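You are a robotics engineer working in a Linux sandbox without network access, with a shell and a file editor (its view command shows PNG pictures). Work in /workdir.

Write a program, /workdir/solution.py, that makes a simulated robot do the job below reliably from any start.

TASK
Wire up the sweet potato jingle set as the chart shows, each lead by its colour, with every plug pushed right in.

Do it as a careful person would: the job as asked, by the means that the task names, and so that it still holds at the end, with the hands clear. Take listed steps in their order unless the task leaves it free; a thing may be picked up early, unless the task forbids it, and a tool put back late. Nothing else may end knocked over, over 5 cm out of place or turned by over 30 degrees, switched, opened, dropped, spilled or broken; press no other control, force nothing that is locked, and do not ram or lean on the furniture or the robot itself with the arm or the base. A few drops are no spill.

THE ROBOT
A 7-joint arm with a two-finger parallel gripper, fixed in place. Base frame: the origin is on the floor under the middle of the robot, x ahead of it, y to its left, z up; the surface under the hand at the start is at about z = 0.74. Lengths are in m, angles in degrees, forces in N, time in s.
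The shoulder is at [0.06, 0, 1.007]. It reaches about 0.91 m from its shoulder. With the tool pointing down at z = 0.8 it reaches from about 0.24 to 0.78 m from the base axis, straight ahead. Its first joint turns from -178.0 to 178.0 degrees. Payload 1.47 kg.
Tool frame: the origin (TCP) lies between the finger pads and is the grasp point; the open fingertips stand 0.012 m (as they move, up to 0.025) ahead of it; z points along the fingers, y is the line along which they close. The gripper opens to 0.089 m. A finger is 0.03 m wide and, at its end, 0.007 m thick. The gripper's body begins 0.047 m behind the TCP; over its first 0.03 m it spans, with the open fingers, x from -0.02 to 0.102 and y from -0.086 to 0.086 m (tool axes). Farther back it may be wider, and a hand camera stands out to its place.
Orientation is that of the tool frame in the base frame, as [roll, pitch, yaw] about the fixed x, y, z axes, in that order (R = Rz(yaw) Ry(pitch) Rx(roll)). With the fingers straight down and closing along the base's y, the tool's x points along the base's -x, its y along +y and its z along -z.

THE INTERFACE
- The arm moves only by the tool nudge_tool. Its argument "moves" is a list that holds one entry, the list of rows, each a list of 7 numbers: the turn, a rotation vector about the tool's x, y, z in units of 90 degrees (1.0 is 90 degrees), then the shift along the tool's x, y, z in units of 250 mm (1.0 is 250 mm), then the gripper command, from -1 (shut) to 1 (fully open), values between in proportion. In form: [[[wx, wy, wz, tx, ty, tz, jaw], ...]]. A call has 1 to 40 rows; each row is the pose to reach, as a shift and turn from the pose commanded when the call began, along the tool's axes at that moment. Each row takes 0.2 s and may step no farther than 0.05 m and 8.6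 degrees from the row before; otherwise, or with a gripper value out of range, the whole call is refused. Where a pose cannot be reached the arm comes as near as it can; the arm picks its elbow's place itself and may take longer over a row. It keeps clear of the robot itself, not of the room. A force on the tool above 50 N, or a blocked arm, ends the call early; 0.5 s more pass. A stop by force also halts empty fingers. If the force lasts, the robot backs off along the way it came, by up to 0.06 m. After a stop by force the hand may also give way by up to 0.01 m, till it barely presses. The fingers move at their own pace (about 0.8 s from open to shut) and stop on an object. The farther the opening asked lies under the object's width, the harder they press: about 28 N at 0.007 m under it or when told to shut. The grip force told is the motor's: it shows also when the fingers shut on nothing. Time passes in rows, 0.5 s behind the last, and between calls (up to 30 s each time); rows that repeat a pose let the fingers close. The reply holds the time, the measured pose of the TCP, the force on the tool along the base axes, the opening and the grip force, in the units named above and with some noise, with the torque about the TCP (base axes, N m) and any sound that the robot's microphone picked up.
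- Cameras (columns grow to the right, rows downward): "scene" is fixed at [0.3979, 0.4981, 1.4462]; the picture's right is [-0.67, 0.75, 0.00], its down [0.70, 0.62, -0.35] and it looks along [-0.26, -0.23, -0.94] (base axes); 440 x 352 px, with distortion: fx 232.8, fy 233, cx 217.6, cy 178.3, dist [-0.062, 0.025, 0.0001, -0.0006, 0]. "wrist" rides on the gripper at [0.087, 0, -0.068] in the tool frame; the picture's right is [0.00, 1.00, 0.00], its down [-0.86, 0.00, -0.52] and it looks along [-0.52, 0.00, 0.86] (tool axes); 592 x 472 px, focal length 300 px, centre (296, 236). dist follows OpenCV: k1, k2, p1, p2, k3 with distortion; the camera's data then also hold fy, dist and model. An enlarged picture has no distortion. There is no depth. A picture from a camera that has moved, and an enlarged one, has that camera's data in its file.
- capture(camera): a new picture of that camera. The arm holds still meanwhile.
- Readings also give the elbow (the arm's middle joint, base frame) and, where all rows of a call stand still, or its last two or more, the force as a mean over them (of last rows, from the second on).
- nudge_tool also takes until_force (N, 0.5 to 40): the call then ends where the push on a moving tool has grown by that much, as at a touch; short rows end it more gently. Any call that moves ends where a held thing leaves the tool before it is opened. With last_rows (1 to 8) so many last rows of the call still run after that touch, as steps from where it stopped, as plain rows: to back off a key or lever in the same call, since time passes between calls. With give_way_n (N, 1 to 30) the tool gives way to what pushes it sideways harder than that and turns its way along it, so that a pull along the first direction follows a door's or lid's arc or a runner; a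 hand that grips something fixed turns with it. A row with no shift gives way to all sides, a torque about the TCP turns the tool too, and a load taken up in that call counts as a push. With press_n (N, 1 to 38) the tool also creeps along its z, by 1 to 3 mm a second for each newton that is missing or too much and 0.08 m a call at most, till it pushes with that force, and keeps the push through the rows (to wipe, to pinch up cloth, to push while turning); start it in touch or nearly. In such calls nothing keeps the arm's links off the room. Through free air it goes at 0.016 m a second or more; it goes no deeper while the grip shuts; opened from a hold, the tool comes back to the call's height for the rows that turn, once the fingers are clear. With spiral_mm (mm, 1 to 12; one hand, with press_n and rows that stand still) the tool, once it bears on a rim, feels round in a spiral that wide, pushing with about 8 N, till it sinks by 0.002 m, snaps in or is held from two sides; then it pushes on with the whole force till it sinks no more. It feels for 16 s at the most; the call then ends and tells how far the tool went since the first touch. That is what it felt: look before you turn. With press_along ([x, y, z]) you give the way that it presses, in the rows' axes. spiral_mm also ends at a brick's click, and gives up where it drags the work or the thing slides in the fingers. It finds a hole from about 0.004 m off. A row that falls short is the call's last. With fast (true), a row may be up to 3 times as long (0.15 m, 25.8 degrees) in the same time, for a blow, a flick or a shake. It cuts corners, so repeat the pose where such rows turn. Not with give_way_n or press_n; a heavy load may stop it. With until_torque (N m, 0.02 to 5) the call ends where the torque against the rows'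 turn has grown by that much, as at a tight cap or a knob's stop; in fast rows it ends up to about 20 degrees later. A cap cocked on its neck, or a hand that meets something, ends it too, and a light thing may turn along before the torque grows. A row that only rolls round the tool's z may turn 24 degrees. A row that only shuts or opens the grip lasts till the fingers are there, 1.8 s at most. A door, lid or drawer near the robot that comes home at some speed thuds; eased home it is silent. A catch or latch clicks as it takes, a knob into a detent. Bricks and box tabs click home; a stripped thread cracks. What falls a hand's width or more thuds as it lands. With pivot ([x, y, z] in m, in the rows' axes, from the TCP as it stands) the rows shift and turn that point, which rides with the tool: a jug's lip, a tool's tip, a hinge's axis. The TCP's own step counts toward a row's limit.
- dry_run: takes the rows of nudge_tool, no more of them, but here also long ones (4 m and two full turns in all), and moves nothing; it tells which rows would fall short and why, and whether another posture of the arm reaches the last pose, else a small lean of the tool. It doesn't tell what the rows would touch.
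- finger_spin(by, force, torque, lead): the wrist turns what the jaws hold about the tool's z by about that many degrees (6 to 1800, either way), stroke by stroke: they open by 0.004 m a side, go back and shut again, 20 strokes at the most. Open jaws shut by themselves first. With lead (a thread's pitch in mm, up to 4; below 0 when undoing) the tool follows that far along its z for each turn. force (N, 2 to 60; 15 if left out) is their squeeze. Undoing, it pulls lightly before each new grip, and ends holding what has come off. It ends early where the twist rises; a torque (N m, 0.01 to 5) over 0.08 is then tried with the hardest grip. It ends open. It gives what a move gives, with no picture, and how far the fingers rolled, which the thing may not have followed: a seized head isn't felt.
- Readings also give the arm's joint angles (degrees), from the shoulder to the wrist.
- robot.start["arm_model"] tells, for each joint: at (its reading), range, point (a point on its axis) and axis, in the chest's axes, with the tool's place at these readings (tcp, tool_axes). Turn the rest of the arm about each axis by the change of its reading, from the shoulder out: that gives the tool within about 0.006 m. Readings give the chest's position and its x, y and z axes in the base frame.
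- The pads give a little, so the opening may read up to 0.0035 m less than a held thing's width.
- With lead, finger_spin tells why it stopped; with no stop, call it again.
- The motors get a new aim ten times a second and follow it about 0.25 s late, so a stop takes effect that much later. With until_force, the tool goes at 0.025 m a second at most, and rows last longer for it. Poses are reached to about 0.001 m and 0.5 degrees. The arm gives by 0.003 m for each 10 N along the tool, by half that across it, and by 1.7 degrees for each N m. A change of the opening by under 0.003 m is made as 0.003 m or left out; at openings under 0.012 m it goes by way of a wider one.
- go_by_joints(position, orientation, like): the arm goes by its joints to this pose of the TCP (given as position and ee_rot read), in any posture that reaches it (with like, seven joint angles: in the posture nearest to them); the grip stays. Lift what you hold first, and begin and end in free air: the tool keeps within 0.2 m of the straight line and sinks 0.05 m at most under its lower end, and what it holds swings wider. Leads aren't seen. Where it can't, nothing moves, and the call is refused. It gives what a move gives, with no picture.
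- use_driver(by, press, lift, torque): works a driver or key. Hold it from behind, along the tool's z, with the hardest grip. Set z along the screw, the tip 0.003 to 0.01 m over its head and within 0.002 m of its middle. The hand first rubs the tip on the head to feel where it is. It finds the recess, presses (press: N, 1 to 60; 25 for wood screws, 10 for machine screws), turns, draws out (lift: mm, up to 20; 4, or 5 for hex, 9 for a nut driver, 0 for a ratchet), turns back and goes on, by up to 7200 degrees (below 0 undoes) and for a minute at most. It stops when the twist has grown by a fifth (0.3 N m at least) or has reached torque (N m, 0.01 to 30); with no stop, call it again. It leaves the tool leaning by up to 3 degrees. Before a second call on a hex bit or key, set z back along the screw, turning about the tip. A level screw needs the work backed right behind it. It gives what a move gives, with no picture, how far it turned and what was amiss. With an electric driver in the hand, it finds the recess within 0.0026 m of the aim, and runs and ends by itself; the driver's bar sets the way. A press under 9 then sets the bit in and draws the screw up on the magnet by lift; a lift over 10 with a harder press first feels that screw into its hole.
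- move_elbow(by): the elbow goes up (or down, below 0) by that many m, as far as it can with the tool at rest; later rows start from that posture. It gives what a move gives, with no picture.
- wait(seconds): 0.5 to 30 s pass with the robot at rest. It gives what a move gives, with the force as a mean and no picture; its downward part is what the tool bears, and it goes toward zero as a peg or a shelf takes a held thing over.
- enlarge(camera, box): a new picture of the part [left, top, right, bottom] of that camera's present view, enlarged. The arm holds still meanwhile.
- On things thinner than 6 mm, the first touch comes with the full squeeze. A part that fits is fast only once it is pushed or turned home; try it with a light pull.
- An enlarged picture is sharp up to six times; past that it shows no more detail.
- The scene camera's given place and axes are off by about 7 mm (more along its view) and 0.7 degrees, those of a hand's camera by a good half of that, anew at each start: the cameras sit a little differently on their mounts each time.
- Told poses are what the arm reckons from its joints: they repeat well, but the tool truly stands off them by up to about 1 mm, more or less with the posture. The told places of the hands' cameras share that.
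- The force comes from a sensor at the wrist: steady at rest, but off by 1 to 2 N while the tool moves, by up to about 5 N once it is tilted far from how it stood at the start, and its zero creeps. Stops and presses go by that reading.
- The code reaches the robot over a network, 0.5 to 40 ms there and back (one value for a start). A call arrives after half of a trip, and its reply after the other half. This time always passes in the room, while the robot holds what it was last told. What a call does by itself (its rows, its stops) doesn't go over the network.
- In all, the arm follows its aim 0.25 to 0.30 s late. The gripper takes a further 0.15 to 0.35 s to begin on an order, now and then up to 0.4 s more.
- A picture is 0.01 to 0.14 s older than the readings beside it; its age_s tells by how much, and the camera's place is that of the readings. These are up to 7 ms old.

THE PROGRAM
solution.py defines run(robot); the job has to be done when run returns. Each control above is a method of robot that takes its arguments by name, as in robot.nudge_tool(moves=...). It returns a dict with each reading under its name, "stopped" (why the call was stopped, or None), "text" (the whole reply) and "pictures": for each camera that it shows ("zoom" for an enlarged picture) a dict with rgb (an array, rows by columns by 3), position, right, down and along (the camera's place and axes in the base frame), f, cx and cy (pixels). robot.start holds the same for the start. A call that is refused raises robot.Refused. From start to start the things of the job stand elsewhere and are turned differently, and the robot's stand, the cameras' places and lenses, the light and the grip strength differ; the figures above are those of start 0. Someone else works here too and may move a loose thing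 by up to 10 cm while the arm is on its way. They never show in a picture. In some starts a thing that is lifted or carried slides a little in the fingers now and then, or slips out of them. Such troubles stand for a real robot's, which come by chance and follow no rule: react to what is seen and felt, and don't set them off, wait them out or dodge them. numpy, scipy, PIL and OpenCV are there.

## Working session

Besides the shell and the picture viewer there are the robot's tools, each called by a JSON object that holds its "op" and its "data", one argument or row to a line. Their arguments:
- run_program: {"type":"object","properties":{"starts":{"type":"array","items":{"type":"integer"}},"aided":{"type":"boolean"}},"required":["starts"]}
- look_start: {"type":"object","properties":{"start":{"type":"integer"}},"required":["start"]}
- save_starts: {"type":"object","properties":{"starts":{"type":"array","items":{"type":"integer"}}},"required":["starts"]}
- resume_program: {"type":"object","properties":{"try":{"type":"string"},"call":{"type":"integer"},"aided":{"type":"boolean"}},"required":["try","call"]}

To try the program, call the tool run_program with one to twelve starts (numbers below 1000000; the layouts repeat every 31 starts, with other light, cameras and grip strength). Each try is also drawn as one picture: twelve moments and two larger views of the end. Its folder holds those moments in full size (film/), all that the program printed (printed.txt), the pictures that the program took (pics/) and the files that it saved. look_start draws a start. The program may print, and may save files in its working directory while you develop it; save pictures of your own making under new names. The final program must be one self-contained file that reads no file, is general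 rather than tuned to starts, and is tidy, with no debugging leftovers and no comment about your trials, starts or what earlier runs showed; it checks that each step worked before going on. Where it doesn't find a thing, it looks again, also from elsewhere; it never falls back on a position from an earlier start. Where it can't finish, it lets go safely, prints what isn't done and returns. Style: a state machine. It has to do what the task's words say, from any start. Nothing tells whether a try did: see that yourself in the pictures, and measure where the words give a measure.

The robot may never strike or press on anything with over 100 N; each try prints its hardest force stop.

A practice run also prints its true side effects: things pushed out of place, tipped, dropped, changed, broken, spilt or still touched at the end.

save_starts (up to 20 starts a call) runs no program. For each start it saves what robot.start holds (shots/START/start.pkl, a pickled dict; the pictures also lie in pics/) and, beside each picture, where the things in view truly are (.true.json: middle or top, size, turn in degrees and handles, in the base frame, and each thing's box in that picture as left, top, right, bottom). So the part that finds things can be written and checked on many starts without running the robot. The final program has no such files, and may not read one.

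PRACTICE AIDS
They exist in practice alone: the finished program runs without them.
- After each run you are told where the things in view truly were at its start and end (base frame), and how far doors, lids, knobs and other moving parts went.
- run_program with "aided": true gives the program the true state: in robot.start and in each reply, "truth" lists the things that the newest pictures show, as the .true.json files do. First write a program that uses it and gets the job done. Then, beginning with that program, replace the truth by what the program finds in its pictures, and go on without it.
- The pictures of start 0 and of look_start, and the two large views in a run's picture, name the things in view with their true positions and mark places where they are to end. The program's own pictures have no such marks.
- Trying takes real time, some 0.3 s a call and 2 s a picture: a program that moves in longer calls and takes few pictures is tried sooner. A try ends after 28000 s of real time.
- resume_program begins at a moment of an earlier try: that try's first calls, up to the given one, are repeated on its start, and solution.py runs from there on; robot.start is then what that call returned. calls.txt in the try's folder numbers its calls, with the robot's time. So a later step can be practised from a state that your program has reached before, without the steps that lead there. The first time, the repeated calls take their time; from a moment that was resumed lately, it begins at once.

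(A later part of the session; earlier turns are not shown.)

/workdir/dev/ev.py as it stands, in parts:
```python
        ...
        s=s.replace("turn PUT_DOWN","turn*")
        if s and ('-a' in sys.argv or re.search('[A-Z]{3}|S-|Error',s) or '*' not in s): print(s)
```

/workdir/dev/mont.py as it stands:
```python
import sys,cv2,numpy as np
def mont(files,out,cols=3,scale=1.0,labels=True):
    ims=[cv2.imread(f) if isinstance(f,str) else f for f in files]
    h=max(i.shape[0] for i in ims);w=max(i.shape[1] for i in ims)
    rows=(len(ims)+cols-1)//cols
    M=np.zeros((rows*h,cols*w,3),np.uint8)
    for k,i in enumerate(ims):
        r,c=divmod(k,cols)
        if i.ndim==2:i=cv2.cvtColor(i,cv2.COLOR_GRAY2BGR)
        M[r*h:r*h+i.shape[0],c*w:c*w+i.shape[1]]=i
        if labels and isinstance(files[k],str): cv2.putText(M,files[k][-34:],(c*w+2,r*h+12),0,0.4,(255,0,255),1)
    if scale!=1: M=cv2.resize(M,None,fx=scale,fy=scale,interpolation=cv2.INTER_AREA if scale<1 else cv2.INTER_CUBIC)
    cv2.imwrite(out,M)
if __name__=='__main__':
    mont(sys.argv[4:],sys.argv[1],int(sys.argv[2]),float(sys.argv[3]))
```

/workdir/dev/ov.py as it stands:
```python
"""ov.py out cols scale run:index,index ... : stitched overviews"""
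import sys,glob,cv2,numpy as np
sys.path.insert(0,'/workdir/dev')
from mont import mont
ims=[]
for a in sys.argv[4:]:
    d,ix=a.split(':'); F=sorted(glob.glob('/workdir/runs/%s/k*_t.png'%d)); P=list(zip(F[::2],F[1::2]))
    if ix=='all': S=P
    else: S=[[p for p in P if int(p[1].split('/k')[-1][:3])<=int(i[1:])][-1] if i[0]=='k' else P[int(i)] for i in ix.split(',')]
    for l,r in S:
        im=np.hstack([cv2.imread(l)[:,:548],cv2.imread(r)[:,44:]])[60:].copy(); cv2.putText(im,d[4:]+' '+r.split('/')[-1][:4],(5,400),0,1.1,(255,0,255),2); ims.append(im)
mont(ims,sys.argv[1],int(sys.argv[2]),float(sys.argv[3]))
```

{"op": "run_program", "data": {
  "starts": [46,58,56,38,35,36,37,39,40,42,43,45]
}}

```text
start 46: the program ran to its end; ended at 959 s after 460 calls; force stops 0; side effects: none; picture: runs/018_start46/film.png
truly, at the start (base frame, m): red lead middle [0.091, 0.405, 0.743]; red plug middle [0.18, 0.29, 0.747], turned -132.0 degrees; red plug middle [0.214, 0.329, 0.747], turned -132.0 degrees; green lead middle [0.391, 0.229, 0.743]; green plug middle [0.314, 0.355, 0.747], turned 21.0 degrees; green plug middle [0.363, 0.373, 0.747], turned 23.0 degrees; blue lead middle [0.177, 0.626, 0.743]; blue plug middle [0.232, 0.502, 0.747], turned -164.0 degrees; blue plug middle [0.282, 0.517, 0.747], turned -164.0 degrees; yellow lead middle [0.476, 0.149, 0.744]; yellow plug middle [0.333, 0.16, 0.747], turned 71.0 degrees; yellow plug middle [0.345, 0.214, 0.747], turned 75.0 degrees
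truly, at the end (base frame, m): red lead middle [0.189, 0.549, 0.757]; red plug middle [0.328, 0.5, 0.774], turned -44.0 degrees; red plug middle [0.135, 0.693, 0.774], turned -45.0 degrees; green lead middle [0.2, 0.437, 0.754]; green plug middle [0.235, 0.596, 0.774], turned -45.0 degrees; green plug middle [0.363, 0.467, 0.774], turned -45.0 degrees; blue lead middle [0.365, 0.382, 0.767]; blue plug middle [0.397, 0.434, 0.774], turned -45.0 degrees; blue plug middle [0.524, 0.306, 0.774], turned -47.0 degrees; yellow lead middle [0.44, 0.214, 0.752]; yellow plug middle [0.43, 0.398, 0.774], turned -44.0 degrees; yellow plug middle [0.622, 0.205, 0.774], turned -45.0 degrees

start 58: the program ran to its end; ended at 1056 s after 486 calls; force stops 0; side effects: none; picture: runs/018_start58/film.png
truly, at the start (base frame, m): red lead middle [0.135, 0.679, 0.743]; green lead middle [0.538, 0.346, 0.743]; green plug middle [0.422, 0.435, 0.747], turned 42.0 degrees; green plug middle [0.46, 0.47, 0.747], turned 42.0 degrees; blue lead middle [0.223, 0.593, 0.744]; blue plug middle [0.295, 0.466, 0.747], turned -140.0 degrees; blue plug middle [0.335, 0.499, 0.747], turned -140.0 degrees; yellow lead middle [0.412, 0.194, 0.742]; yellow plug middle [0.365, 0.331, 0.747], turned 9.0 degrees; yellow plug middle [0.417, 0.338, 0.747], turned 9.0 degrees
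truly, at the end (base frame, m): red lead middle [0.214, 0.58, 0.753]; red plug middle [0.398, 0.57, 0.773], turned -45.0 degrees; red plug middle [0.206, 0.764, 0.774], turned -45.0 degrees; green lead middle [0.398, 0.399, 0.759]; green plug middle [0.434, 0.539, 0.774], turned 135.0 degrees; green plug middle [0.473, 0.49, 0.751], turned -5.0 degrees; blue lead middle [0.428, 0.348, 0.754]; blue plug middle [0.595, 0.376, 0.774], turned -45.0 degrees; blue plug middle [0.467, 0.504, 0.774], turned -44.0 degrees; yellow lead middle [0.508, 0.287, 0.751]; yellow plug middle [0.5, 0.469, 0.773], turned -46.0 degrees; yellow plug middle [0.693, 0.276, 0.774], turned -46.0 degrees
Not done: the green lead is not pushed home in the sensor.

start 56: the program ran to its end; ended at 769 s after 389 calls; force stops 0; side effects: none; picture: runs/018_start56/film.png
truly, at the start (base frame, m): red lead middle [0.177, 0.579, 0.743]; green lead middle [0.575, 0.23, 0.743]; green plug middle [0.49, 0.35, 0.747], turned 25.0 degrees; green plug middle [0.537, 0.372, 0.747], turned 25.0 degrees; blue lead middle [0.256, 0.502, 0.743]; yellow lead middle [0.638, 0.169, 0.744]; yellow plug middle [0.519, 0.247, 0.747], turned 42.0 degrees; yellow plug middle [0.553, 0.288, 0.747], turned 47.0 degrees
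truly, at the end (base frame, m): red lead middle [0.301, 0.617, 0.754]; red plug middle [0.433, 0.536, 0.774], turned -46.0 degrees; red plug middle [0.241, 0.729, 0.774], turned -45.0 degrees; green lead middle [0.38, 0.452, 0.758]; green plug middle [0.342, 0.631, 0.774], turned -45.0 degrees; green plug middle [0.47, 0.503, 0.774], turned -45.0 degrees; blue lead middle [0.466, 0.313, 0.753]; blue plug middle [0.631, 0.341, 0.774], turned -45.0 degrees; blue plug middle [0.503, 0.469, 0.774], turned -45.0 degrees; yellow lead middle [0.531, 0.27, 0.755]; yellow plug middle [0.536, 0.434, 0.774], turned -45.0 degrees; yellow plug middle [0.728, 0.241, 0.774], turned -47.0 degrees

start 38: the program ran to its end; ended at 1178 s after 530 calls; force stops 0; side effects: none; picture: runs/018_start38/film.png
truly, at the start (base frame, m): red lead middle [0.147, 0.447, 0.743]; red plug middle [0.175, 0.305, 0.747], turned -159.0 degrees; red plug middle [0.223, 0.324, 0.747], turned -159.0 degrees; green lead middle [0.462, 0.172, 0.743]; green plug middle [0.371, 0.287, 0.747], turned 28.0 degrees; green plug middle [0.417, 0.312, 0.747], turned 28.0 degrees; blue lead middle [0.257, 0.598, 0.764]; blue plug middle [0.255, 0.459, 0.747], turned -172.0 degrees; blue plug middle [0.307, 0.466, 0.747], turned -172.0 degrees; yellow lead middle [0.389, 0.218, 0.744]; yellow plug middle [0.29, 0.285, 0.747], turned 78.0 degrees; yellow plug middle [0.301, 0.336, 0.747], turned 78.0 degrees
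truly, at the end (base frame, m): red lead middle [0.199, 0.557, 0.759]; red plug middle [0.327, 0.5, 0.773], turned -45.0 degrees; red plug middle [0.135, 0.693, 0.774], turned -45.0 degrees; green lead middle [0.209, 0.432, 0.751]; green plug middle [0.235, 0.596, 0.774], turned -45.0 degrees; green plug middle [0.363, 0.468, 0.774], turned -45.0 degrees; blue lead middle [0.223, 0.392, 0.766]; blue plug middle [0.397, 0.434, 0.774], turned -47.0 degrees; blue plug middle [0.151, 0.448, 0.75], turned -108.0 degrees; yellow lead middle [0.432, 0.231, 0.753]; yellow plug middle [0.43, 0.399, 0.774], turned -45.0 degrees; yellow plug middle [0.622, 0.205, 0.774], turned -46.0 degrees
Not done: the blue lead is not pushed home in the speaker.

start 35: the program ran to its end; ended at 678 s after 341 calls; force stops 0; side effects: none; picture: runs/018_start35/film.png
truly, at the start (base frame, m): red lead middle [0.148, 0.589, 0.743]; red plug middle [0.192, 0.451, 0.747], turned -152.0 degrees; red plug middle [0.238, 0.476, 0.747], turned -152.0 degrees; green lead middle [0.608, 0.268, 0.743]; green plug middle [0.476, 0.333, 0.747], turned 54.0 degrees; green plug middle [0.506, 0.375, 0.747], turned 54.0 degrees; blue lead middle [0.322, 0.585, 0.743]; blue plug middle [0.384, 0.457, 0.747], turned -153.0 degrees; blue plug middle [0.43, 0.481, 0.747], turned -153.0 degrees; yellow lead middle [0.486, 0.268, 0.743]; yellow plug middle [0.347, 0.309, 0.747], turned 63.0 degrees; yellow plug middle [0.371, 0.356, 0.747], turned 63.0 degrees
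truly, at the end (base frame, m): red lead middle [0.214, 0.581, 0.752]; red plug middle [0.398, 0.571, 0.773], turned -45.0 degrees; red plug middle [0.206, 0.764, 0.774], turned -45.0 degrees; green lead middle [0.278, 0.501, 0.752]; green plug middle [0.305, 0.666, 0.774], turned -45.0 degrees; green plug middle [0.434, 0.539, 0.774], turned -45.0 degrees; blue lead middle [0.441, 0.338, 0.754]; blue plug middle [0.596, 0.377, 0.774], turned -45.0 degrees; blue plug middle [0.468, 0.505, 0.774], turned -45.0 degrees; yellow lead middle [0.508, 0.287, 0.752]; yellow plug middle [0.5, 0.469, 0.774], turned -45.0 degrees; yellow plug middle [0.693, 0.276, 0.774], turned -46.0 degrees

start 36: the program ran to its end; ended at 716 s after 351 calls; force stops 0; side effects: none; picture: runs/018_start36/film.png
truly, at the start (base frame, m): red lead middle [0.138, 0.495, 0.743]; red plug middle [0.249, 0.402, 0.747], turned -120.0 degrees; red plug middle [0.274, 0.447, 0.747], turned -120.0 degrees; green lead middle [0.593, 0.224, 0.743]; green plug middle [0.485, 0.324, 0.747], turned 37.0 degrees; green plug middle [0.527, 0.355, 0.747], turned 37.0 degrees; blue lead middle [0.38, 0.556, 0.743]; blue plug middle [0.419, 0.43, 0.747], turned -175.0 degrees; blue plug middle [0.47, 0.435, 0.747], turned -175.0 degrees; yellow lead middle [0.508, 0.164, 0.743]; yellow plug middle [0.399, 0.258, 0.747], turned 39.0 degrees; yellow plug middle [0.44, 0.291, 0.747], turned 39.0 degrees
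truly, at the end (base frame, m): red lead middle [0.304, 0.614, 0.754]; red plug middle [0.434, 0.536, 0.774], turned -46.0 degrees; red plug middle [0.241, 0.729, 0.774], turned -45.0 degrees; green lead middle [0.327, 0.458, 0.75]; green plug middle [0.341, 0.63, 0.775], turned -45.0 degrees; green plug middle [0.468, 0.502, 0.774], turned -45.0 degrees; blue lead middle [0.483, 0.297, 0.754]; blue plug middle [0.631, 0.341, 0.774], turned -45.0 degrees; blue plug middle [0.503, 0.469, 0.774], turned -45.0 degrees; yellow lead middle [0.537, 0.257, 0.755]; yellow plug middle [0.536, 0.434, 0.774], turned -45.0 degrees; yellow plug middle [0.728, 0.241, 0.774], turned -47.0 degrees

start 37: the program ran to its end; ended at 851 s after 407 calls; force stops 0; side effects: none; picture: runs/018_start37/film.png
truly, at the start (base frame, m): red lead middle [0.109, 0.475, 0.741]; red plug middle [0.229, 0.393, 0.747], turned -114.0 degrees; red plug middle [0.25, 0.441, 0.747], turned -114.0 degrees; green lead middle [0.498, 0.341, 0.743]; green plug middle [0.378, 0.425, 0.747], turned 45.0 degrees; green plug middle [0.415, 0.462, 0.747], turned 45.0 degrees; blue lead middle [0.286, 0.658, 0.743]; blue plug middle [0.334, 0.533, 0.747], turned -167.0 degrees; blue plug middle [0.385, 0.545, 0.747], turned -167.0 degrees; yellow lead middle [0.439, 0.167, 0.743]; yellow plug middle [0.337, 0.27, 0.747], turned 35.0 degrees; yellow plug middle [0.38, 0.299, 0.747], turned 35.0 degrees
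truly, at the end (base frame, m): red lead middle [0.238, 0.613, 0.759]; red plug middle [0.398, 0.571, 0.773], turned -46.0 degrees; red plug middle [0.206, 0.764, 0.774], turned -44.0 degrees; green lead middle [0.271, 0.508, 0.752]; green plug middle [0.306, 0.666, 0.774], turned -45.0 degrees; green plug middle [0.434, 0.539, 0.774], turned -45.0 degrees; blue lead middle [0.45, 0.354, 0.762]; blue plug middle [0.596, 0.377, 0.774], turned -47.0 degrees; blue plug middle [0.468, 0.505, 0.774], turned -45.0 degrees; yellow lead middle [0.576, 0.298, 0.759]; yellow plug middle [0.5, 0.468, 0.774], turned -42.0 degrees; yellow plug middle [0.693, 0.276, 0.774], turned -45.0 degrees

start 39: the program ran to its end; ended at 1044 s after 487 calls; force stops 0; side effects: none; picture: runs/018_start39/film.png
truly, at the start (base frame, m): red lead middle [0.184, 0.359, 0.743]; red plug middle [0.272, 0.244, 0.747], turned -132.0 degrees; red plug middle [0.307, 0.282, 0.747], turned -132.0 degrees; green lead middle [0.587, 0.202, 0.743]; green plug middle [0.456, 0.251, 0.747], turned 71.0 degrees; green plug middle [0.473, 0.3, 0.747], turned 71.0 degrees; blue lead middle [0.229, 0.524, 0.743]; blue plug middle [0.286, 0.394, 0.747], turned -155.0 degrees; blue plug middle [0.333, 0.416, 0.747], turned -155.0 degrees; yellow lead middle [0.549, 0.014, 0.743]; yellow plug middle [0.427, 0.092, 0.747], turned 47.0 degrees; yellow plug middle [0.462, 0.13, 0.747], turned 47.0 degrees
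truly, at the end (base frame, m): red lead middle [0.225, 0.439, 0.764]; red plug middle [0.205, 0.622, 0.774], turned -44.0 degrees; red plug middle [0.398, 0.43, 0.774], turned 134.0 degrees; green lead middle [0.38, 0.405, 0.771]; green plug middle [0.434, 0.397, 0.774], turned 11.0 degrees; green plug middle [0.306, 0.525, 0.774], turned -45.0 degrees; blue lead middle [0.437, 0.198, 0.754]; blue plug middle [0.596, 0.235, 0.774], turned -45.0 degrees; blue plug middle [0.467, 0.362, 0.774], turned -45.0 degrees; yellow lead middle [0.507, 0.145, 0.754]; yellow plug middle [0.5, 0.327, 0.774], turned -45.0 degrees; yellow plug middle [0.693, 0.135, 0.774], turned -46.0 degrees

start 40: the program ran to its end; ended at 1673 s after 750 calls; force stops 0; side effects: none; picture: runs/018_start40/film.png
truly, at the start (base frame, m): red lead middle [0.188, 0.384, 0.743]; red plug middle [0.301, 0.292, 0.747], turned -119.0 degrees; red plug middle [0.326, 0.338, 0.747], turned -119.0 degrees; green lead middle [0.586, 0.259, 0.743]; green plug middle [0.446, 0.305, 0.747], turned 62.0 degrees; green plug middle [0.471, 0.35, 0.747], turned 62.0 degrees; blue lead middle [0.282, 0.56, 0.743]; blue plug middle [0.315, 0.422, 0.747], turned -165.0 degrees; blue plug middle [0.366, 0.436, 0.747], turned -165.0 degrees; yellow lead middle [0.507, 0.098, 0.743]; yellow plug middle [0.38, 0.166, 0.747], turned 51.0 degrees; yellow plug middle [0.412, 0.207, 0.747], turned 51.0 degrees; wiring chart middle [0.714, 0.526, 0.873], turned -54.0 degrees
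truly, at the end (base frame, m): red lead middle [0.288, 0.306, 0.707]; red plug middle [0.434, 0.464, 0.775], turned 144.0 degrees; green lead middle [0.386, 0.421, 0.785]; green plug middle [0.469, 0.432, 0.774], turned -46.0 degrees; green plug middle [0.341, 0.561, 0.774], turned 135.0 degrees; blue lead middle [0.462, 0.253, 0.752]; blue plug middle [0.631, 0.271, 0.774], turned -46.0 degrees; blue plug middle [0.503, 0.398, 0.774], turned -45.0 degrees; yellow lead middle [0.387, 0.321, 0.752]; yellow plug middle [0.536, 0.363, 0.774], turned -45.0 degrees; yellow plug middle [0.334, 0.424, 0.752], turned 49.0 degrees
Not done: the red lead is not pushed home in the battery.
Not done: the yellow lead is not pushed home in the lantern.

start 42: the program ran to its end; ended at 864 s after 412 calls; force stops 0; side effects: none; picture: runs/018_start42/film.png
truly, at the start (base frame, m): red lead middle [0.263, 0.42, 0.743]; red plug middle [0.369, 0.37, 0.747], turned -136.0 degrees; red plug middle [0.407, 0.405, 0.747], turned -136.0 degrees; green lead middle [0.508, 0.189, 0.743]; green plug middle [0.421, 0.308, 0.747], turned 26.0 degrees; green plug middle [0.468, 0.33, 0.747], turned 26.0 degrees; blue lead middle [0.237, 0.549, 0.743]; blue plug middle [0.315, 0.425, 0.747], turned -137.0 degrees; blue plug middle [0.354, 0.46, 0.747], turned -137.0 degrees; yellow lead middle [0.385, 0.225, 0.743]; yellow plug middle [0.256, 0.291, 0.747], turned 53.0 degrees; yellow plug middle [0.288, 0.332, 0.747], turned 53.0 degrees
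truly, at the end (base frame, m): red lead middle [0.329, 0.402, 0.749]; red plug middle [0.399, 0.5, 0.774], turned -45.0 degrees; red plug middle [0.459, 0.422, 0.747], turned -138.0 degrees; green lead middle [0.28, 0.428, 0.752]; green plug middle [0.306, 0.596, 0.774], turned -45.0 degrees; green plug middle [0.433, 0.467, 0.773], turned -45.0 degrees; blue lead middle [0.415, 0.322, 0.754]; blue plug middle [0.596, 0.306, 0.774], turned -45.0 degrees; blue plug middle [0.468, 0.434, 0.774], turned -45.0 degrees; yellow lead middle [0.546, 0.241, 0.759]; yellow plug middle [0.501, 0.398, 0.774], turned -44.0 degrees; yellow plug middle [0.692, 0.205, 0.774], turned -45.0 degrees
Not done: the red lead is not pushed home in the battery.

start 43: the program ran to its end; ended at 792 s after 392 calls; force stops 0; side effects: none; picture: runs/018_start43/film.png
truly, at the start (base frame, m): red lead middle [0.174, 0.672, 0.743]; red plug middle [0.231, 0.539, 0.747], turned -147.0 degrees; red plug middle [0.274, 0.568, 0.747], turned -147.0 degrees; green lead middle [0.491, 0.23, 0.743]; green plug middle [0.41, 0.353, 0.747], turned 23.0 degrees; green plug middle [0.458, 0.373, 0.747], turned 23.0 degrees; blue lead middle [0.208, 0.579, 0.743]; blue plug middle [0.279, 0.466, 0.747], turned -158.0 degrees; blue plug middle [0.327, 0.485, 0.747], turned -158.0 degrees; yellow lead middle [0.388, 0.25, 0.743]; yellow plug middle [0.3, 0.364, 0.747], turned 27.0 degrees; yellow plug middle [0.346, 0.388, 0.747], turned 27.0 degrees
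truly, at the end (base frame, m): red lead middle [0.189, 0.59, 0.762]; red plug middle [0.363, 0.535, 0.774], turned 135.0 degrees; red plug middle [0.17, 0.729, 0.774], turned -45.0 degrees; green lead middle [0.319, 0.451, 0.759]; green plug middle [0.271, 0.631, 0.774], turned -45.0 degrees; green plug middle [0.399, 0.503, 0.774], turned -44.0 degrees; blue lead middle [0.432, 0.314, 0.762]; blue plug middle [0.56, 0.341, 0.774], turned -45.0 degrees; blue plug middle [0.433, 0.469, 0.774], turned -45.0 degrees; yellow lead middle [0.465, 0.26, 0.753]; yellow plug middle [0.465, 0.433, 0.773], turned -44.0 degrees; yellow plug middle [0.657, 0.24, 0.774], turned -46.0 degrees

start 45: the program ran to its end; ended at 1195 s after 565 calls; force stops 0; side effects: none; picture: runs/018_start45/film.png
truly, at the start (base frame, m): red lead middle [0.038, 0.427, 0.742]; red plug middle [0.161, 0.35, 0.747], turned -112.0 degrees; red plug middle [0.18, 0.398, 0.747], turned -112.0 degrees; green lead middle [0.529, 0.268, 0.743]; green plug middle [0.402, 0.324, 0.747], turned 69.0 degrees; green plug middle [0.42, 0.373, 0.747], turned 69.0 degrees; blue lead middle [0.146, 0.647, 0.743]; blue plug middle [0.194, 0.517, 0.747], turned -163.0 degrees; blue plug middle [0.244, 0.533, 0.747], turned -163.0 degrees; yellow lead middle [0.412, 0.19, 0.743]; yellow plug middle [0.287, 0.263, 0.747], turned 49.0 degrees; yellow plug middle [0.321, 0.303, 0.747], turned 49.0 degrees
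truly, at the end (base frame, m): red lead middle [0.144, 0.507, 0.753]; red plug middle [0.327, 0.499, 0.774], turned -45.0 degrees; red plug middle [0.134, 0.693, 0.774], turned -44.0 degrees; green lead middle [0.2, 0.38, 0.75]; green plug middle [0.157, 0.529, 0.749], turned -7.0 degrees; green plug middle [0.363, 0.468, 0.774], turned -45.0 degrees; blue lead middle [0.376, 0.281, 0.757]; blue plug middle [0.525, 0.306, 0.774], turned -45.0 degrees; blue plug middle [0.397, 0.434, 0.774], turned -45.0 degrees; yellow lead middle [0.438, 0.216, 0.752]; yellow plug middle [0.429, 0.398, 0.773], turned -44.0 degrees; yellow plug middle [0.622, 0.205, 0.773], turned -46.0 degrees
Not done: the green lead is not pushed home in the sensor.
```

```bash
cd /workdir; python3 dev/ev.py runs/018_start{58,38,42,45,40} | cut -c1-170
```

```text
## runs/018_start58
k011 yellow top1.00 0/0 lant hov1.00 h1.89:0.8 ring[0.4 0.2] T-7.4/-0N S-4.1/-7N P0.1/-16N* seat1.00:0.5
k017 yellow top1.00 0/0 play hov1.00 h1.88:0.5 ring[-0.5 -0.8] T-7.2/-1N S-3.9/-6N P1.1/-19N* seat1.00:-0.4
k035 red top1.00 0/0 batt hov1.00 h1.78:1.5 ring[0.8 -0.7] T-7.6/-0N S-4.2/-10N P0.6/-16N* seat.94:0.2
k041 red top.97 0/0 play hov1.00 h1.78:0.5 ring[0.9 0.4] T-7.9/-0N S-4.6/-1N P-1.7/-15N* seat1.00:2.2
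k047 green top1.00 0/16 CROSSED LEAVE
k050 green top1.00 0/0 CROSSED LEAVE
k053 TUG green True 101 c10 as0.0,0.83 PUT_DOWN
k056 green top1.00 10/66 play hov1.00 LEAVE
k060 TUG green True 82 c4 as0.5,0.82 PUT_DOWN DRAG#294
k063 green top.86 0/101 CROSSED LEAVE
k066 TUG green True 7 c36 as-12.0,0.00
k069 TUG green True 7 c37 as-8.5,0.30 PUT_DOWN
k072 green top1.00 0/0 play hov1.00 LEAVE
k076 green top1.00 0/261 play hov.98 LEAVE
k080 TUG green True 78 c2 as-2.0,0.79 PUT_DOWN
k089 TUG
k091 TUG
k093 TUG
k095 TUG
k097 TUG
k099 TUG
k101 TUG green True 2 c216 as10.5,0.48
k104 TUG
k106 TUG
k108 TUG
REVIEW seat1.00:1.2 seat1.00:1.7 seat.98:1.4 seat1.00:0.5 seat1.00:0.3 seat1.00:2.8 seat.00:1.0 seat.88:0.9 FINISH
## runs/018_start38
k011 red top1.00 0/0 play hov1.00 h2.24:0.2 ring[-0.3 0.7] T-7.2/-0N S-4.6/-4N P0.6/-17N* seat1.00:-0.0
k017 red top1.00 0/0 batt hov1.00 h1.92:0. ring[-1.3 -0.1] T-7.7/-1N S-4.6/-0N P0.7/-20N* seat1.00:0.5
k035 blue top.87 54/65 LEAVE
k038 green top1.00 0/0 play hov1.00 h1.28:-1.5 ring[-0.4 0.1] T-11.7/1N S-2./-0N* P-2./-0N* seat.98:0.4
k044 TUG green True 100 c11 as-2.0,0.78 PUT_DOWN
k057 TUG blue True 14 c78 as-0.5,0.80 PUT_DOWN DRAG#287
k060 TUG blue True 20 c6 as2.0,0.78 PUT_DOWN
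k063 blue top1.00 0/111 CROSSED LEAVE
k066 TUG blue True 52 c4 as-2.5,0.84 PUT_DOWN
k075 TUG blue True 94 c14 as-1.0,0.84
k078 TUG blue True 93 c17 as1.5,0.86 PUT_DOWN
k081 blue top1.00 1/199 spea hov.80 LEAVE
k085 TUG blue True 5 c47 as-12.0,0.00
k088 TUG blue True 5 c144 as-5.5,0.21 PUT_DOWN
k091 blue top1.00 21/135 LEAVE
k094 TUG blue True 88 c10 as0.5,0.71 PUT_DOWN
k097 TUG blue True 39 c14 as0.5,0.84 PUT_DOWN DRAG#470
k100 blue top.87 10/151 spea hov.83 DROP#486 LEAVE
k104 TUG blue True 6 c1 as-2.5,0.90 PUT_DOWN
REVIEW seat1.00:1.5 seat.00:1.0 seat1.00:-1.3 seat.90:0.3 seat1.00:0.0 seat1.00:1.5 seat1.00:-0.3 seat.96:-0.6 FINISH
## runs/018_start42
k011 yellow top1.00 0/0 play hov1.00 h1.93:0.5 ring[-0.1 -0.2] T-7.4/-0N S-4./-7N P0.6/-13N* seat1.00:-0.1
k041 green top.92 61/126 LEAVE
k044 TUG green True 102 c1 as0.0,0.82 PUT_DOWN
k053 blue top.94 52/55 CROSSED LEAVE
k056 TUG blue True 39 c1 as-1.0,0.79 PUT_DOWN
k065 TUG red True 3 c159 as0.0,0.72
k068 TUG red True 7 c141 as2.5,0.11
k071 TUG
k073 TUG
k075 TUG
k077 TUG
k079 TUG
k081 TUG
k083 TUG
k085 TUG
k087 TUG
k089 TUG
REVIEW seat1.00:1.4 seat1.00:-0.7 seat1.00:0.8 seat1.00:0.0 seat.78:2.2 seat1.00:-0.3 seat1.00:0.1 seat.00:1.0 FINISH
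## runs/018_start45
k047 green top1.00 0/4 CROSSED LEAVE
k050 TUG green True 68 c1 as2.0,0.79 PUT_DOWN
k065 green top1.00 0/0 play hov1.00 LEAVE
k069 green top1.00 0/0 sens hov.91 turn* DROP#347
k077 green top.97 0/0 sens hov.87 turn* DROP#385
k081 green top1.00 0/0 sens hov.91 turn* DROP#404
k093 green top1.00 0/0 sens hov.85 turn* DROP#461
k097 TUG green True 102 c16 as-0.5,0.83 PUT_DOWN
k100 green top1.00 29/0 LEAVE
k103 TUG green True 102 c1 as-2.0,0.79 PUT_DOWN
REVIEW seat1.00:0.2 seat1.00:-0.2 seat1.00:1.1 seat1.00:0.3 seat1.00:-0.1 seat1.00:1.9 seat.00:1.0 seat1.00:1.5 FINISH
## runs/018_start40
k011 yellow top1.00 0/0 play hov1.00 h2.21:0. ring[0.8 -0.7] T-7.2/-1N S-5./-1N P2.4/-32N h.92:-6.2 seat1.00:2.7 RESEAT P0.8/-16N* seat1.00:-0.6
k019 yellow top1.00 0/150 lant hov1.00 LEAVE
k023 TUG yellow True 98 c11 as0.0,0.83 PUT_DOWN
k026 yellow top1.00 0/290 lant hov1.00 LEAVE
k030 TUG yellow True 99 c4 as0.5,0.84 PUT_DOWN
k033 TUG yellow True 99 c11 as2.5,0.75 PUT_DOWN
k036 TUG yellow True 99 c15 as2.5,0.81 PUT_DOWN
k045 blue top1.00 0/0 spea hov.98 h1.21:1. ring[0.3 0.4] T-7.6/1N DROP#257 DROP#259 DROP#261 DROP#265 DROP#269 P-2.1/-0N h.99:1.5 seat.90:3.5 RESEAT P0.9/-28N* seat.96:0.
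k053 red top.95 10/120 play hov.98 h1.86:0.8 ring[0.1 0.6] T-3.9/-0N P-4./-8N h1.90:0.5 seat.00:1.0
k066 TUG red False 61 c0 as0.0,0.79 HAUL DRAG#384
k069 TUG red False 61 c3 as0.5,0.85 HAUL DRAG#400
k072 TUG red False 61 c6 as1.0,0.86 HAUL DRAG#417
k075 TUG red False 61 c9 as2.0,0.85 HAUL DRAG#433
k078 TUG red False 60 c11 as3.0,0.82 HAUL DRAG#449
k081 TUG red False 60 c14 as1.0,0.85 HAUL DRAG#465
k084 TUG red False 60 c0 as2.0,0.81 HAUL DRAG#481
k087 TUG red False 60 c4 as4.0,0.80 HAUL DRAG#497
k090 TUG red False 60 c17 as0.5,0.86 HAUL DRAG#513
k093 TUG red False 60 c7 as2.5,0.84 HAUL DRAG#529
k096 TUG red False 60 c20 as1.5,0.84 HAUL DRAG#546
k099 TUG red False 60 c10 as2.5,0.83 HAUL DRAG#562
k102 yellow top.96 23/174 CROSSED LEAVE
k105 green top.74 54/451 CROSSED LEAVE
k108 TUG green True 27 c4 as0.0,0.82 PUT_DOWN
k111 LEAVE
k114 TUG yellow True 12 c191 as0.0,0.77
k117 green top.90 42/55 LEAVE
k120 TUG
k122 TUG
k124 TUG
k126 green top.88 25/243 LEAVE
k129 TUG green True 99 c17 as3.5,0.79 PUT_DOWN
k138 green top1.00 0/20 sens hov1.00 h.48:5. ring[0.8 -0.1] T-3.1/-1N P2.5/-10N* seat1.00:-1.0 HOOK#724 HOOK#725
REVIEW seat.00:1.0 seat1.00:-0.4 seat1.00:0.5 seat.90:0.7 seat1.00:1.1 seat.78:-0.4 seat.84:-0.2 seat.00:1.0 FINISH
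```

```bash
cd /workdir && sed -i "s/'\[A-Z\]{3}|S-|Error'/'[A-Z]{3}|Error'/" dev/ev.py && python3 dev/ov.py /tmp/m.png 3 0.55 018_start58:0,k047,k056,k060,k063,k072,k083,k089,k108 018_start42:0,k023,k035,k041,k047,k053,k059,k065,k089
```

```text
(no output)
```

View /tmp/m.png

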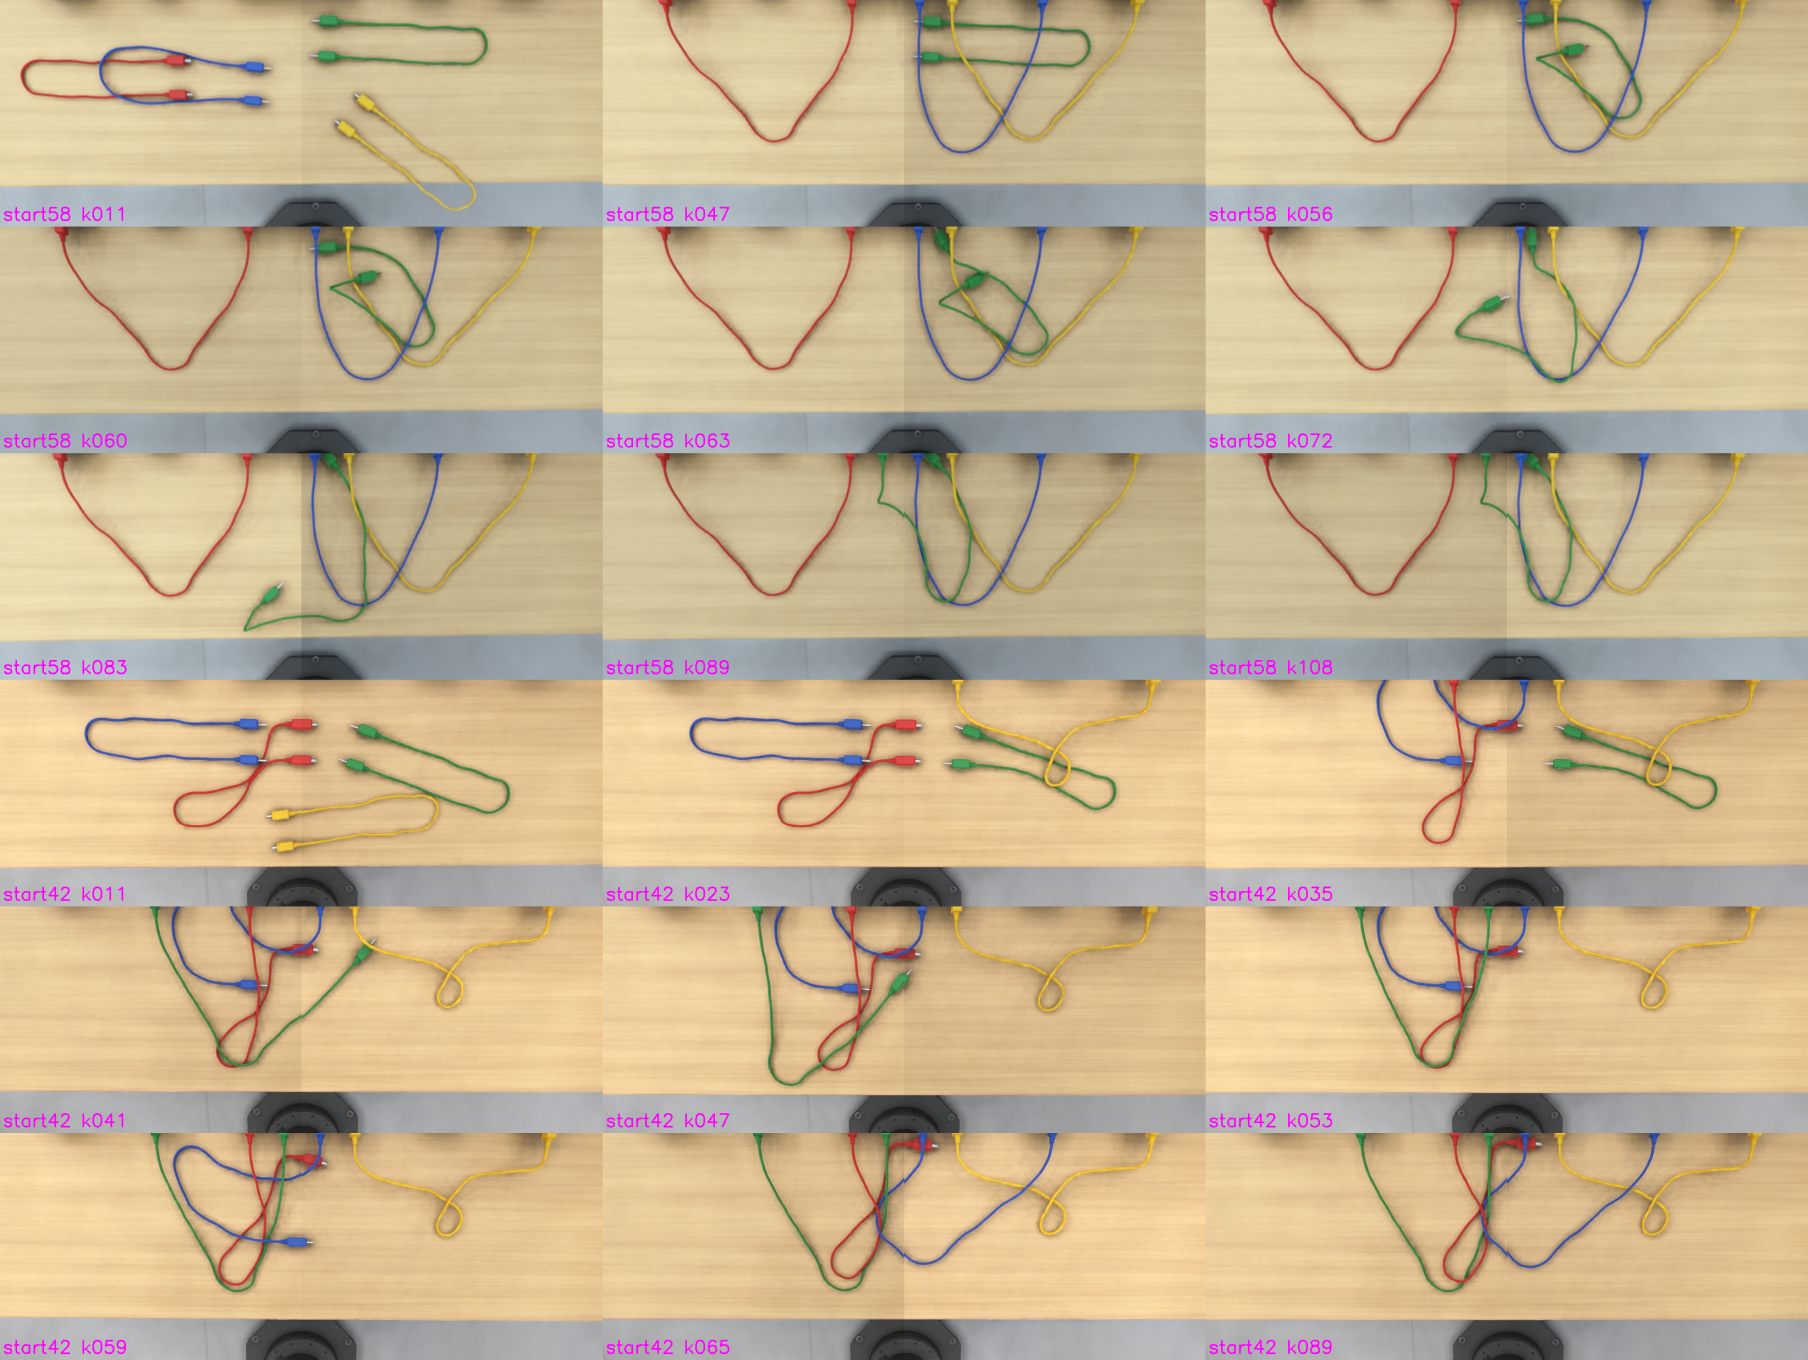

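```bash
cd /workdir && cat > dev/lv.py <<'EOF'
"""grasps that ended in leave"""
import sys,re,glob,cv2
sys.path.insert(0,'/workdir/dev')
from mont import mont
ims=[]
for d in sys.argv[1:]:
    L=open(d+'/log.txt').read().split('\n')
    for i,l in enumerate(L):
        if l=='== leave':
            j=max(k for k in range(i) if L[k].startswith('== '))
            if L[j]!='== grasp': continue
            pics=[re.search(r'pic (\w+)',x).group(1) for x in L[j-4:i] if '[pic' in x]
            print('##',d,pics[-1])
            h=[k for k in range(j,i) if L[k].startswith('> ')]
            for x in L[(h[0] if h else j+1):i]: print('  ',re.sub(r' q( -?\d+){7}|t\d+/\d+|until_force=5|in row.*|ch \[.*','',x))
            for p in pics[-2:]:
                im=cv2.imread(d+'/'+p+'.png')[:,60:532].copy(); cv2.putText(im,d[-7:]+' '+p,(5,25),0,.9,(255,0,255),2); ims.append(im)
mont(ims,'/tmp/m.png',6,0.6)
EOF
python3 dev/lv.py runs/018_*
```

```text
## runs/018_start38 k083_hov_blue
   > hover blue [0.2778 0.4836 0.7501] a 86 -17.3 -0 q0.80 
     #402  0.2774 0.4823 0.7958 a 85 -7 0 F -0 1 -1 w27.6 
     #403  0.2783 0.4835 0.7863 a 85 -7 -0 F -1 1 2 w27.6  stopped 
     #404  0.2777 0.4836 0.7855 a 85 -7 -0 F -1 1 3 w27.6  stopped 
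## runs/018_start38 k102_hov_blue
   > hover blue [0.2155 0.4533 0.7469] a 137 0.0 -0 q0.83 
     #484  0.2215 0.4466 0.7902 a 137 10 -0 F 0 1 -1 w27.6 
     #485  0.2227 0.4473 0.7724 a 136 10 0 F 1 0 -0 w28.0  
     #486  0.2227 0.4473 0.7728 a 137 10 0 F 0 0 -0 w16.0 stopped 
## runs/018_start39 k031_hov_blue
   > hover blue [0.3392 0.273  0.7469] a -42 -0.0 0 q0.96 
     #138  0.3319 0.2794 0.7900 a -41 10 -0 F 0 0 0 w28.1 
     #139  0.3319 0.2798 0.7811 a -41 10 -0 F 0 0 0 w28.1  stopped 
     #140  0.3320 0.2797 0.7811 a -41 10 -0 F -0 -0 1 w28.1  stopped 
## runs/018_start39 k038_hov_blue
   > hover blue [0.3177 0.2874 0.7469] a -61 -0.0 0 q1.00 
     #169  0.3134 0.2944 0.7905 a -61 10 -0 F -0 0 0 w27.5 
     #170  0.3128 0.2958 0.7811 a -61 10 0 F -0 0 0 w27.5  stopped 
     #171  0.3137 0.2958 0.7812 a -61 10 -0 F 0 0 1 w27.5  stopped 
## runs/018_start39 k068_hov_red
   > hover red [0.3651 0.1983 0.7469] a -60 -0.0 0 q1.00 
     #306  0.3615 0.2046 0.7894 a -60 3 0 F -0 1 0 w28.1 
     #307  0.3615 0.2042 0.7707 a -60 3 0 F -0 1 -0 w28.1  
     #308  0.3622 0.2035 0.7709 a -60 3 0 F 0 1 0 w19.6 
## runs/018_start40 k021_hov_yellow
   > hover yellow [0.4201 0.3049 0.7469] a 141 -0.0 0 q1.00 
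     #109  0.4286 0.2979 0.7908 a 141 14 0 F -0 -0 0 w27.3 
     #110  0.4292 0.2984 0.7818 a 141 14 -0 F -0 -0 1 w27.3  stopped 
     #111  0.4295 0.2986 0.7816 a 141 14 -0 F 0 -1 0 w27.6  stopped 
## runs/018_start40 k028_hov_yellow
   > hover yellow [0.437  0.3042 0.7469] a 123 -0.0 -0 q1.00 
     #140  0.4431 0.2953 0.7915 a 123 14 0 F 0 -0 0 w28.1 
     #141  0.4439 0.2962 0.7807 a 123 14 -0 F 0 -1 0 w28.1  stopped 
     #142  0.4432 0.2957 0.7802 a 123 14 -1 F 0 -0 0 w28.1  stopped 
## runs/018_start45 k067_hov_green
   > hover green [0.4351 0.3592 0.749 ] a 36 -10.8 -1 q1.00 
     #325  0.4326 0.3573 0.7887 a 32 -8 0 F -0 1 -1 w28.4 
     #326  0.4327 0.3569 0.7872 a 32 -8 0 F -2 0 -1 w28.1  stopped 
     #327  0.4325 0.3571 0.7878 a 32 -8 0 F -1 1 0 w28.1  stopped 
## runs/018_start46 k042_top_blue
## runs/018_start46 k055_hov_blue
   > hover blue [0.3289 0.385  0.7469] a -1 0.0 0 q0.98 
     #268  0.3225 0.3847 0.7886 a -1 3 -0 F -1 -0 1 w27.5 
     #269  0.3224 0.3850 0.7796 a -1 3 -0 F -1 -1 2 w27.5  stopped 
     #270  0.3225 0.3854 0.7796 a -1 3 -0 F -1 0 1 w27.5  stopped 
## runs/018_start58 k058_hov_green
   > hover green [0.4741 0.3957 0.7515] a -29 -18.7 -62 q1.00 
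     #277  0.4760 0.3957 0.7948 a -27 -16 0 F 0 -0 -0 w28.1 
     #278  0.4752 0.3948 0.7758 a -27 -16 0 F 0 -0 -0 w28.1  
     #279  0.4752 0.3948 0.7758 a -27 -16 0 F 0 -0 0 w19.6 
## runs/018_start58 k074_hov_green
   > hover green [0.3619 0.4547 0.7483] a -20 0.8 -24 q1.00 
     #342  0.3557 0.4568 0.7868 a -20 4 -0 F 0 -0 0 w28.1 
     #343  0.3548 0.4575 0.7689 a -20 4 -0 F -0 -0 -0 w28.1  
     #344  0.3553 0.4572 0.7688 a -20 4 -0 F -0 -0 0 w18.5 
## runs/018_start58 k078_hov_green
   > hover green [0.4724 0.4825 0.7469] a 50 -0.0 -0 q0.98 
     #357  0.4679 0.4804 0.7941 a 41 3 1 F -2 3 9 w29.2 
     #358  0.4687 0.4791 0.7761 a 41 3 -0 F -1 -0 2 w29.2  stopped 
     #359  0.4686 0.4791 0.7763 a 41 3 0 F -0 -1 1 w29.2  stopped 
```

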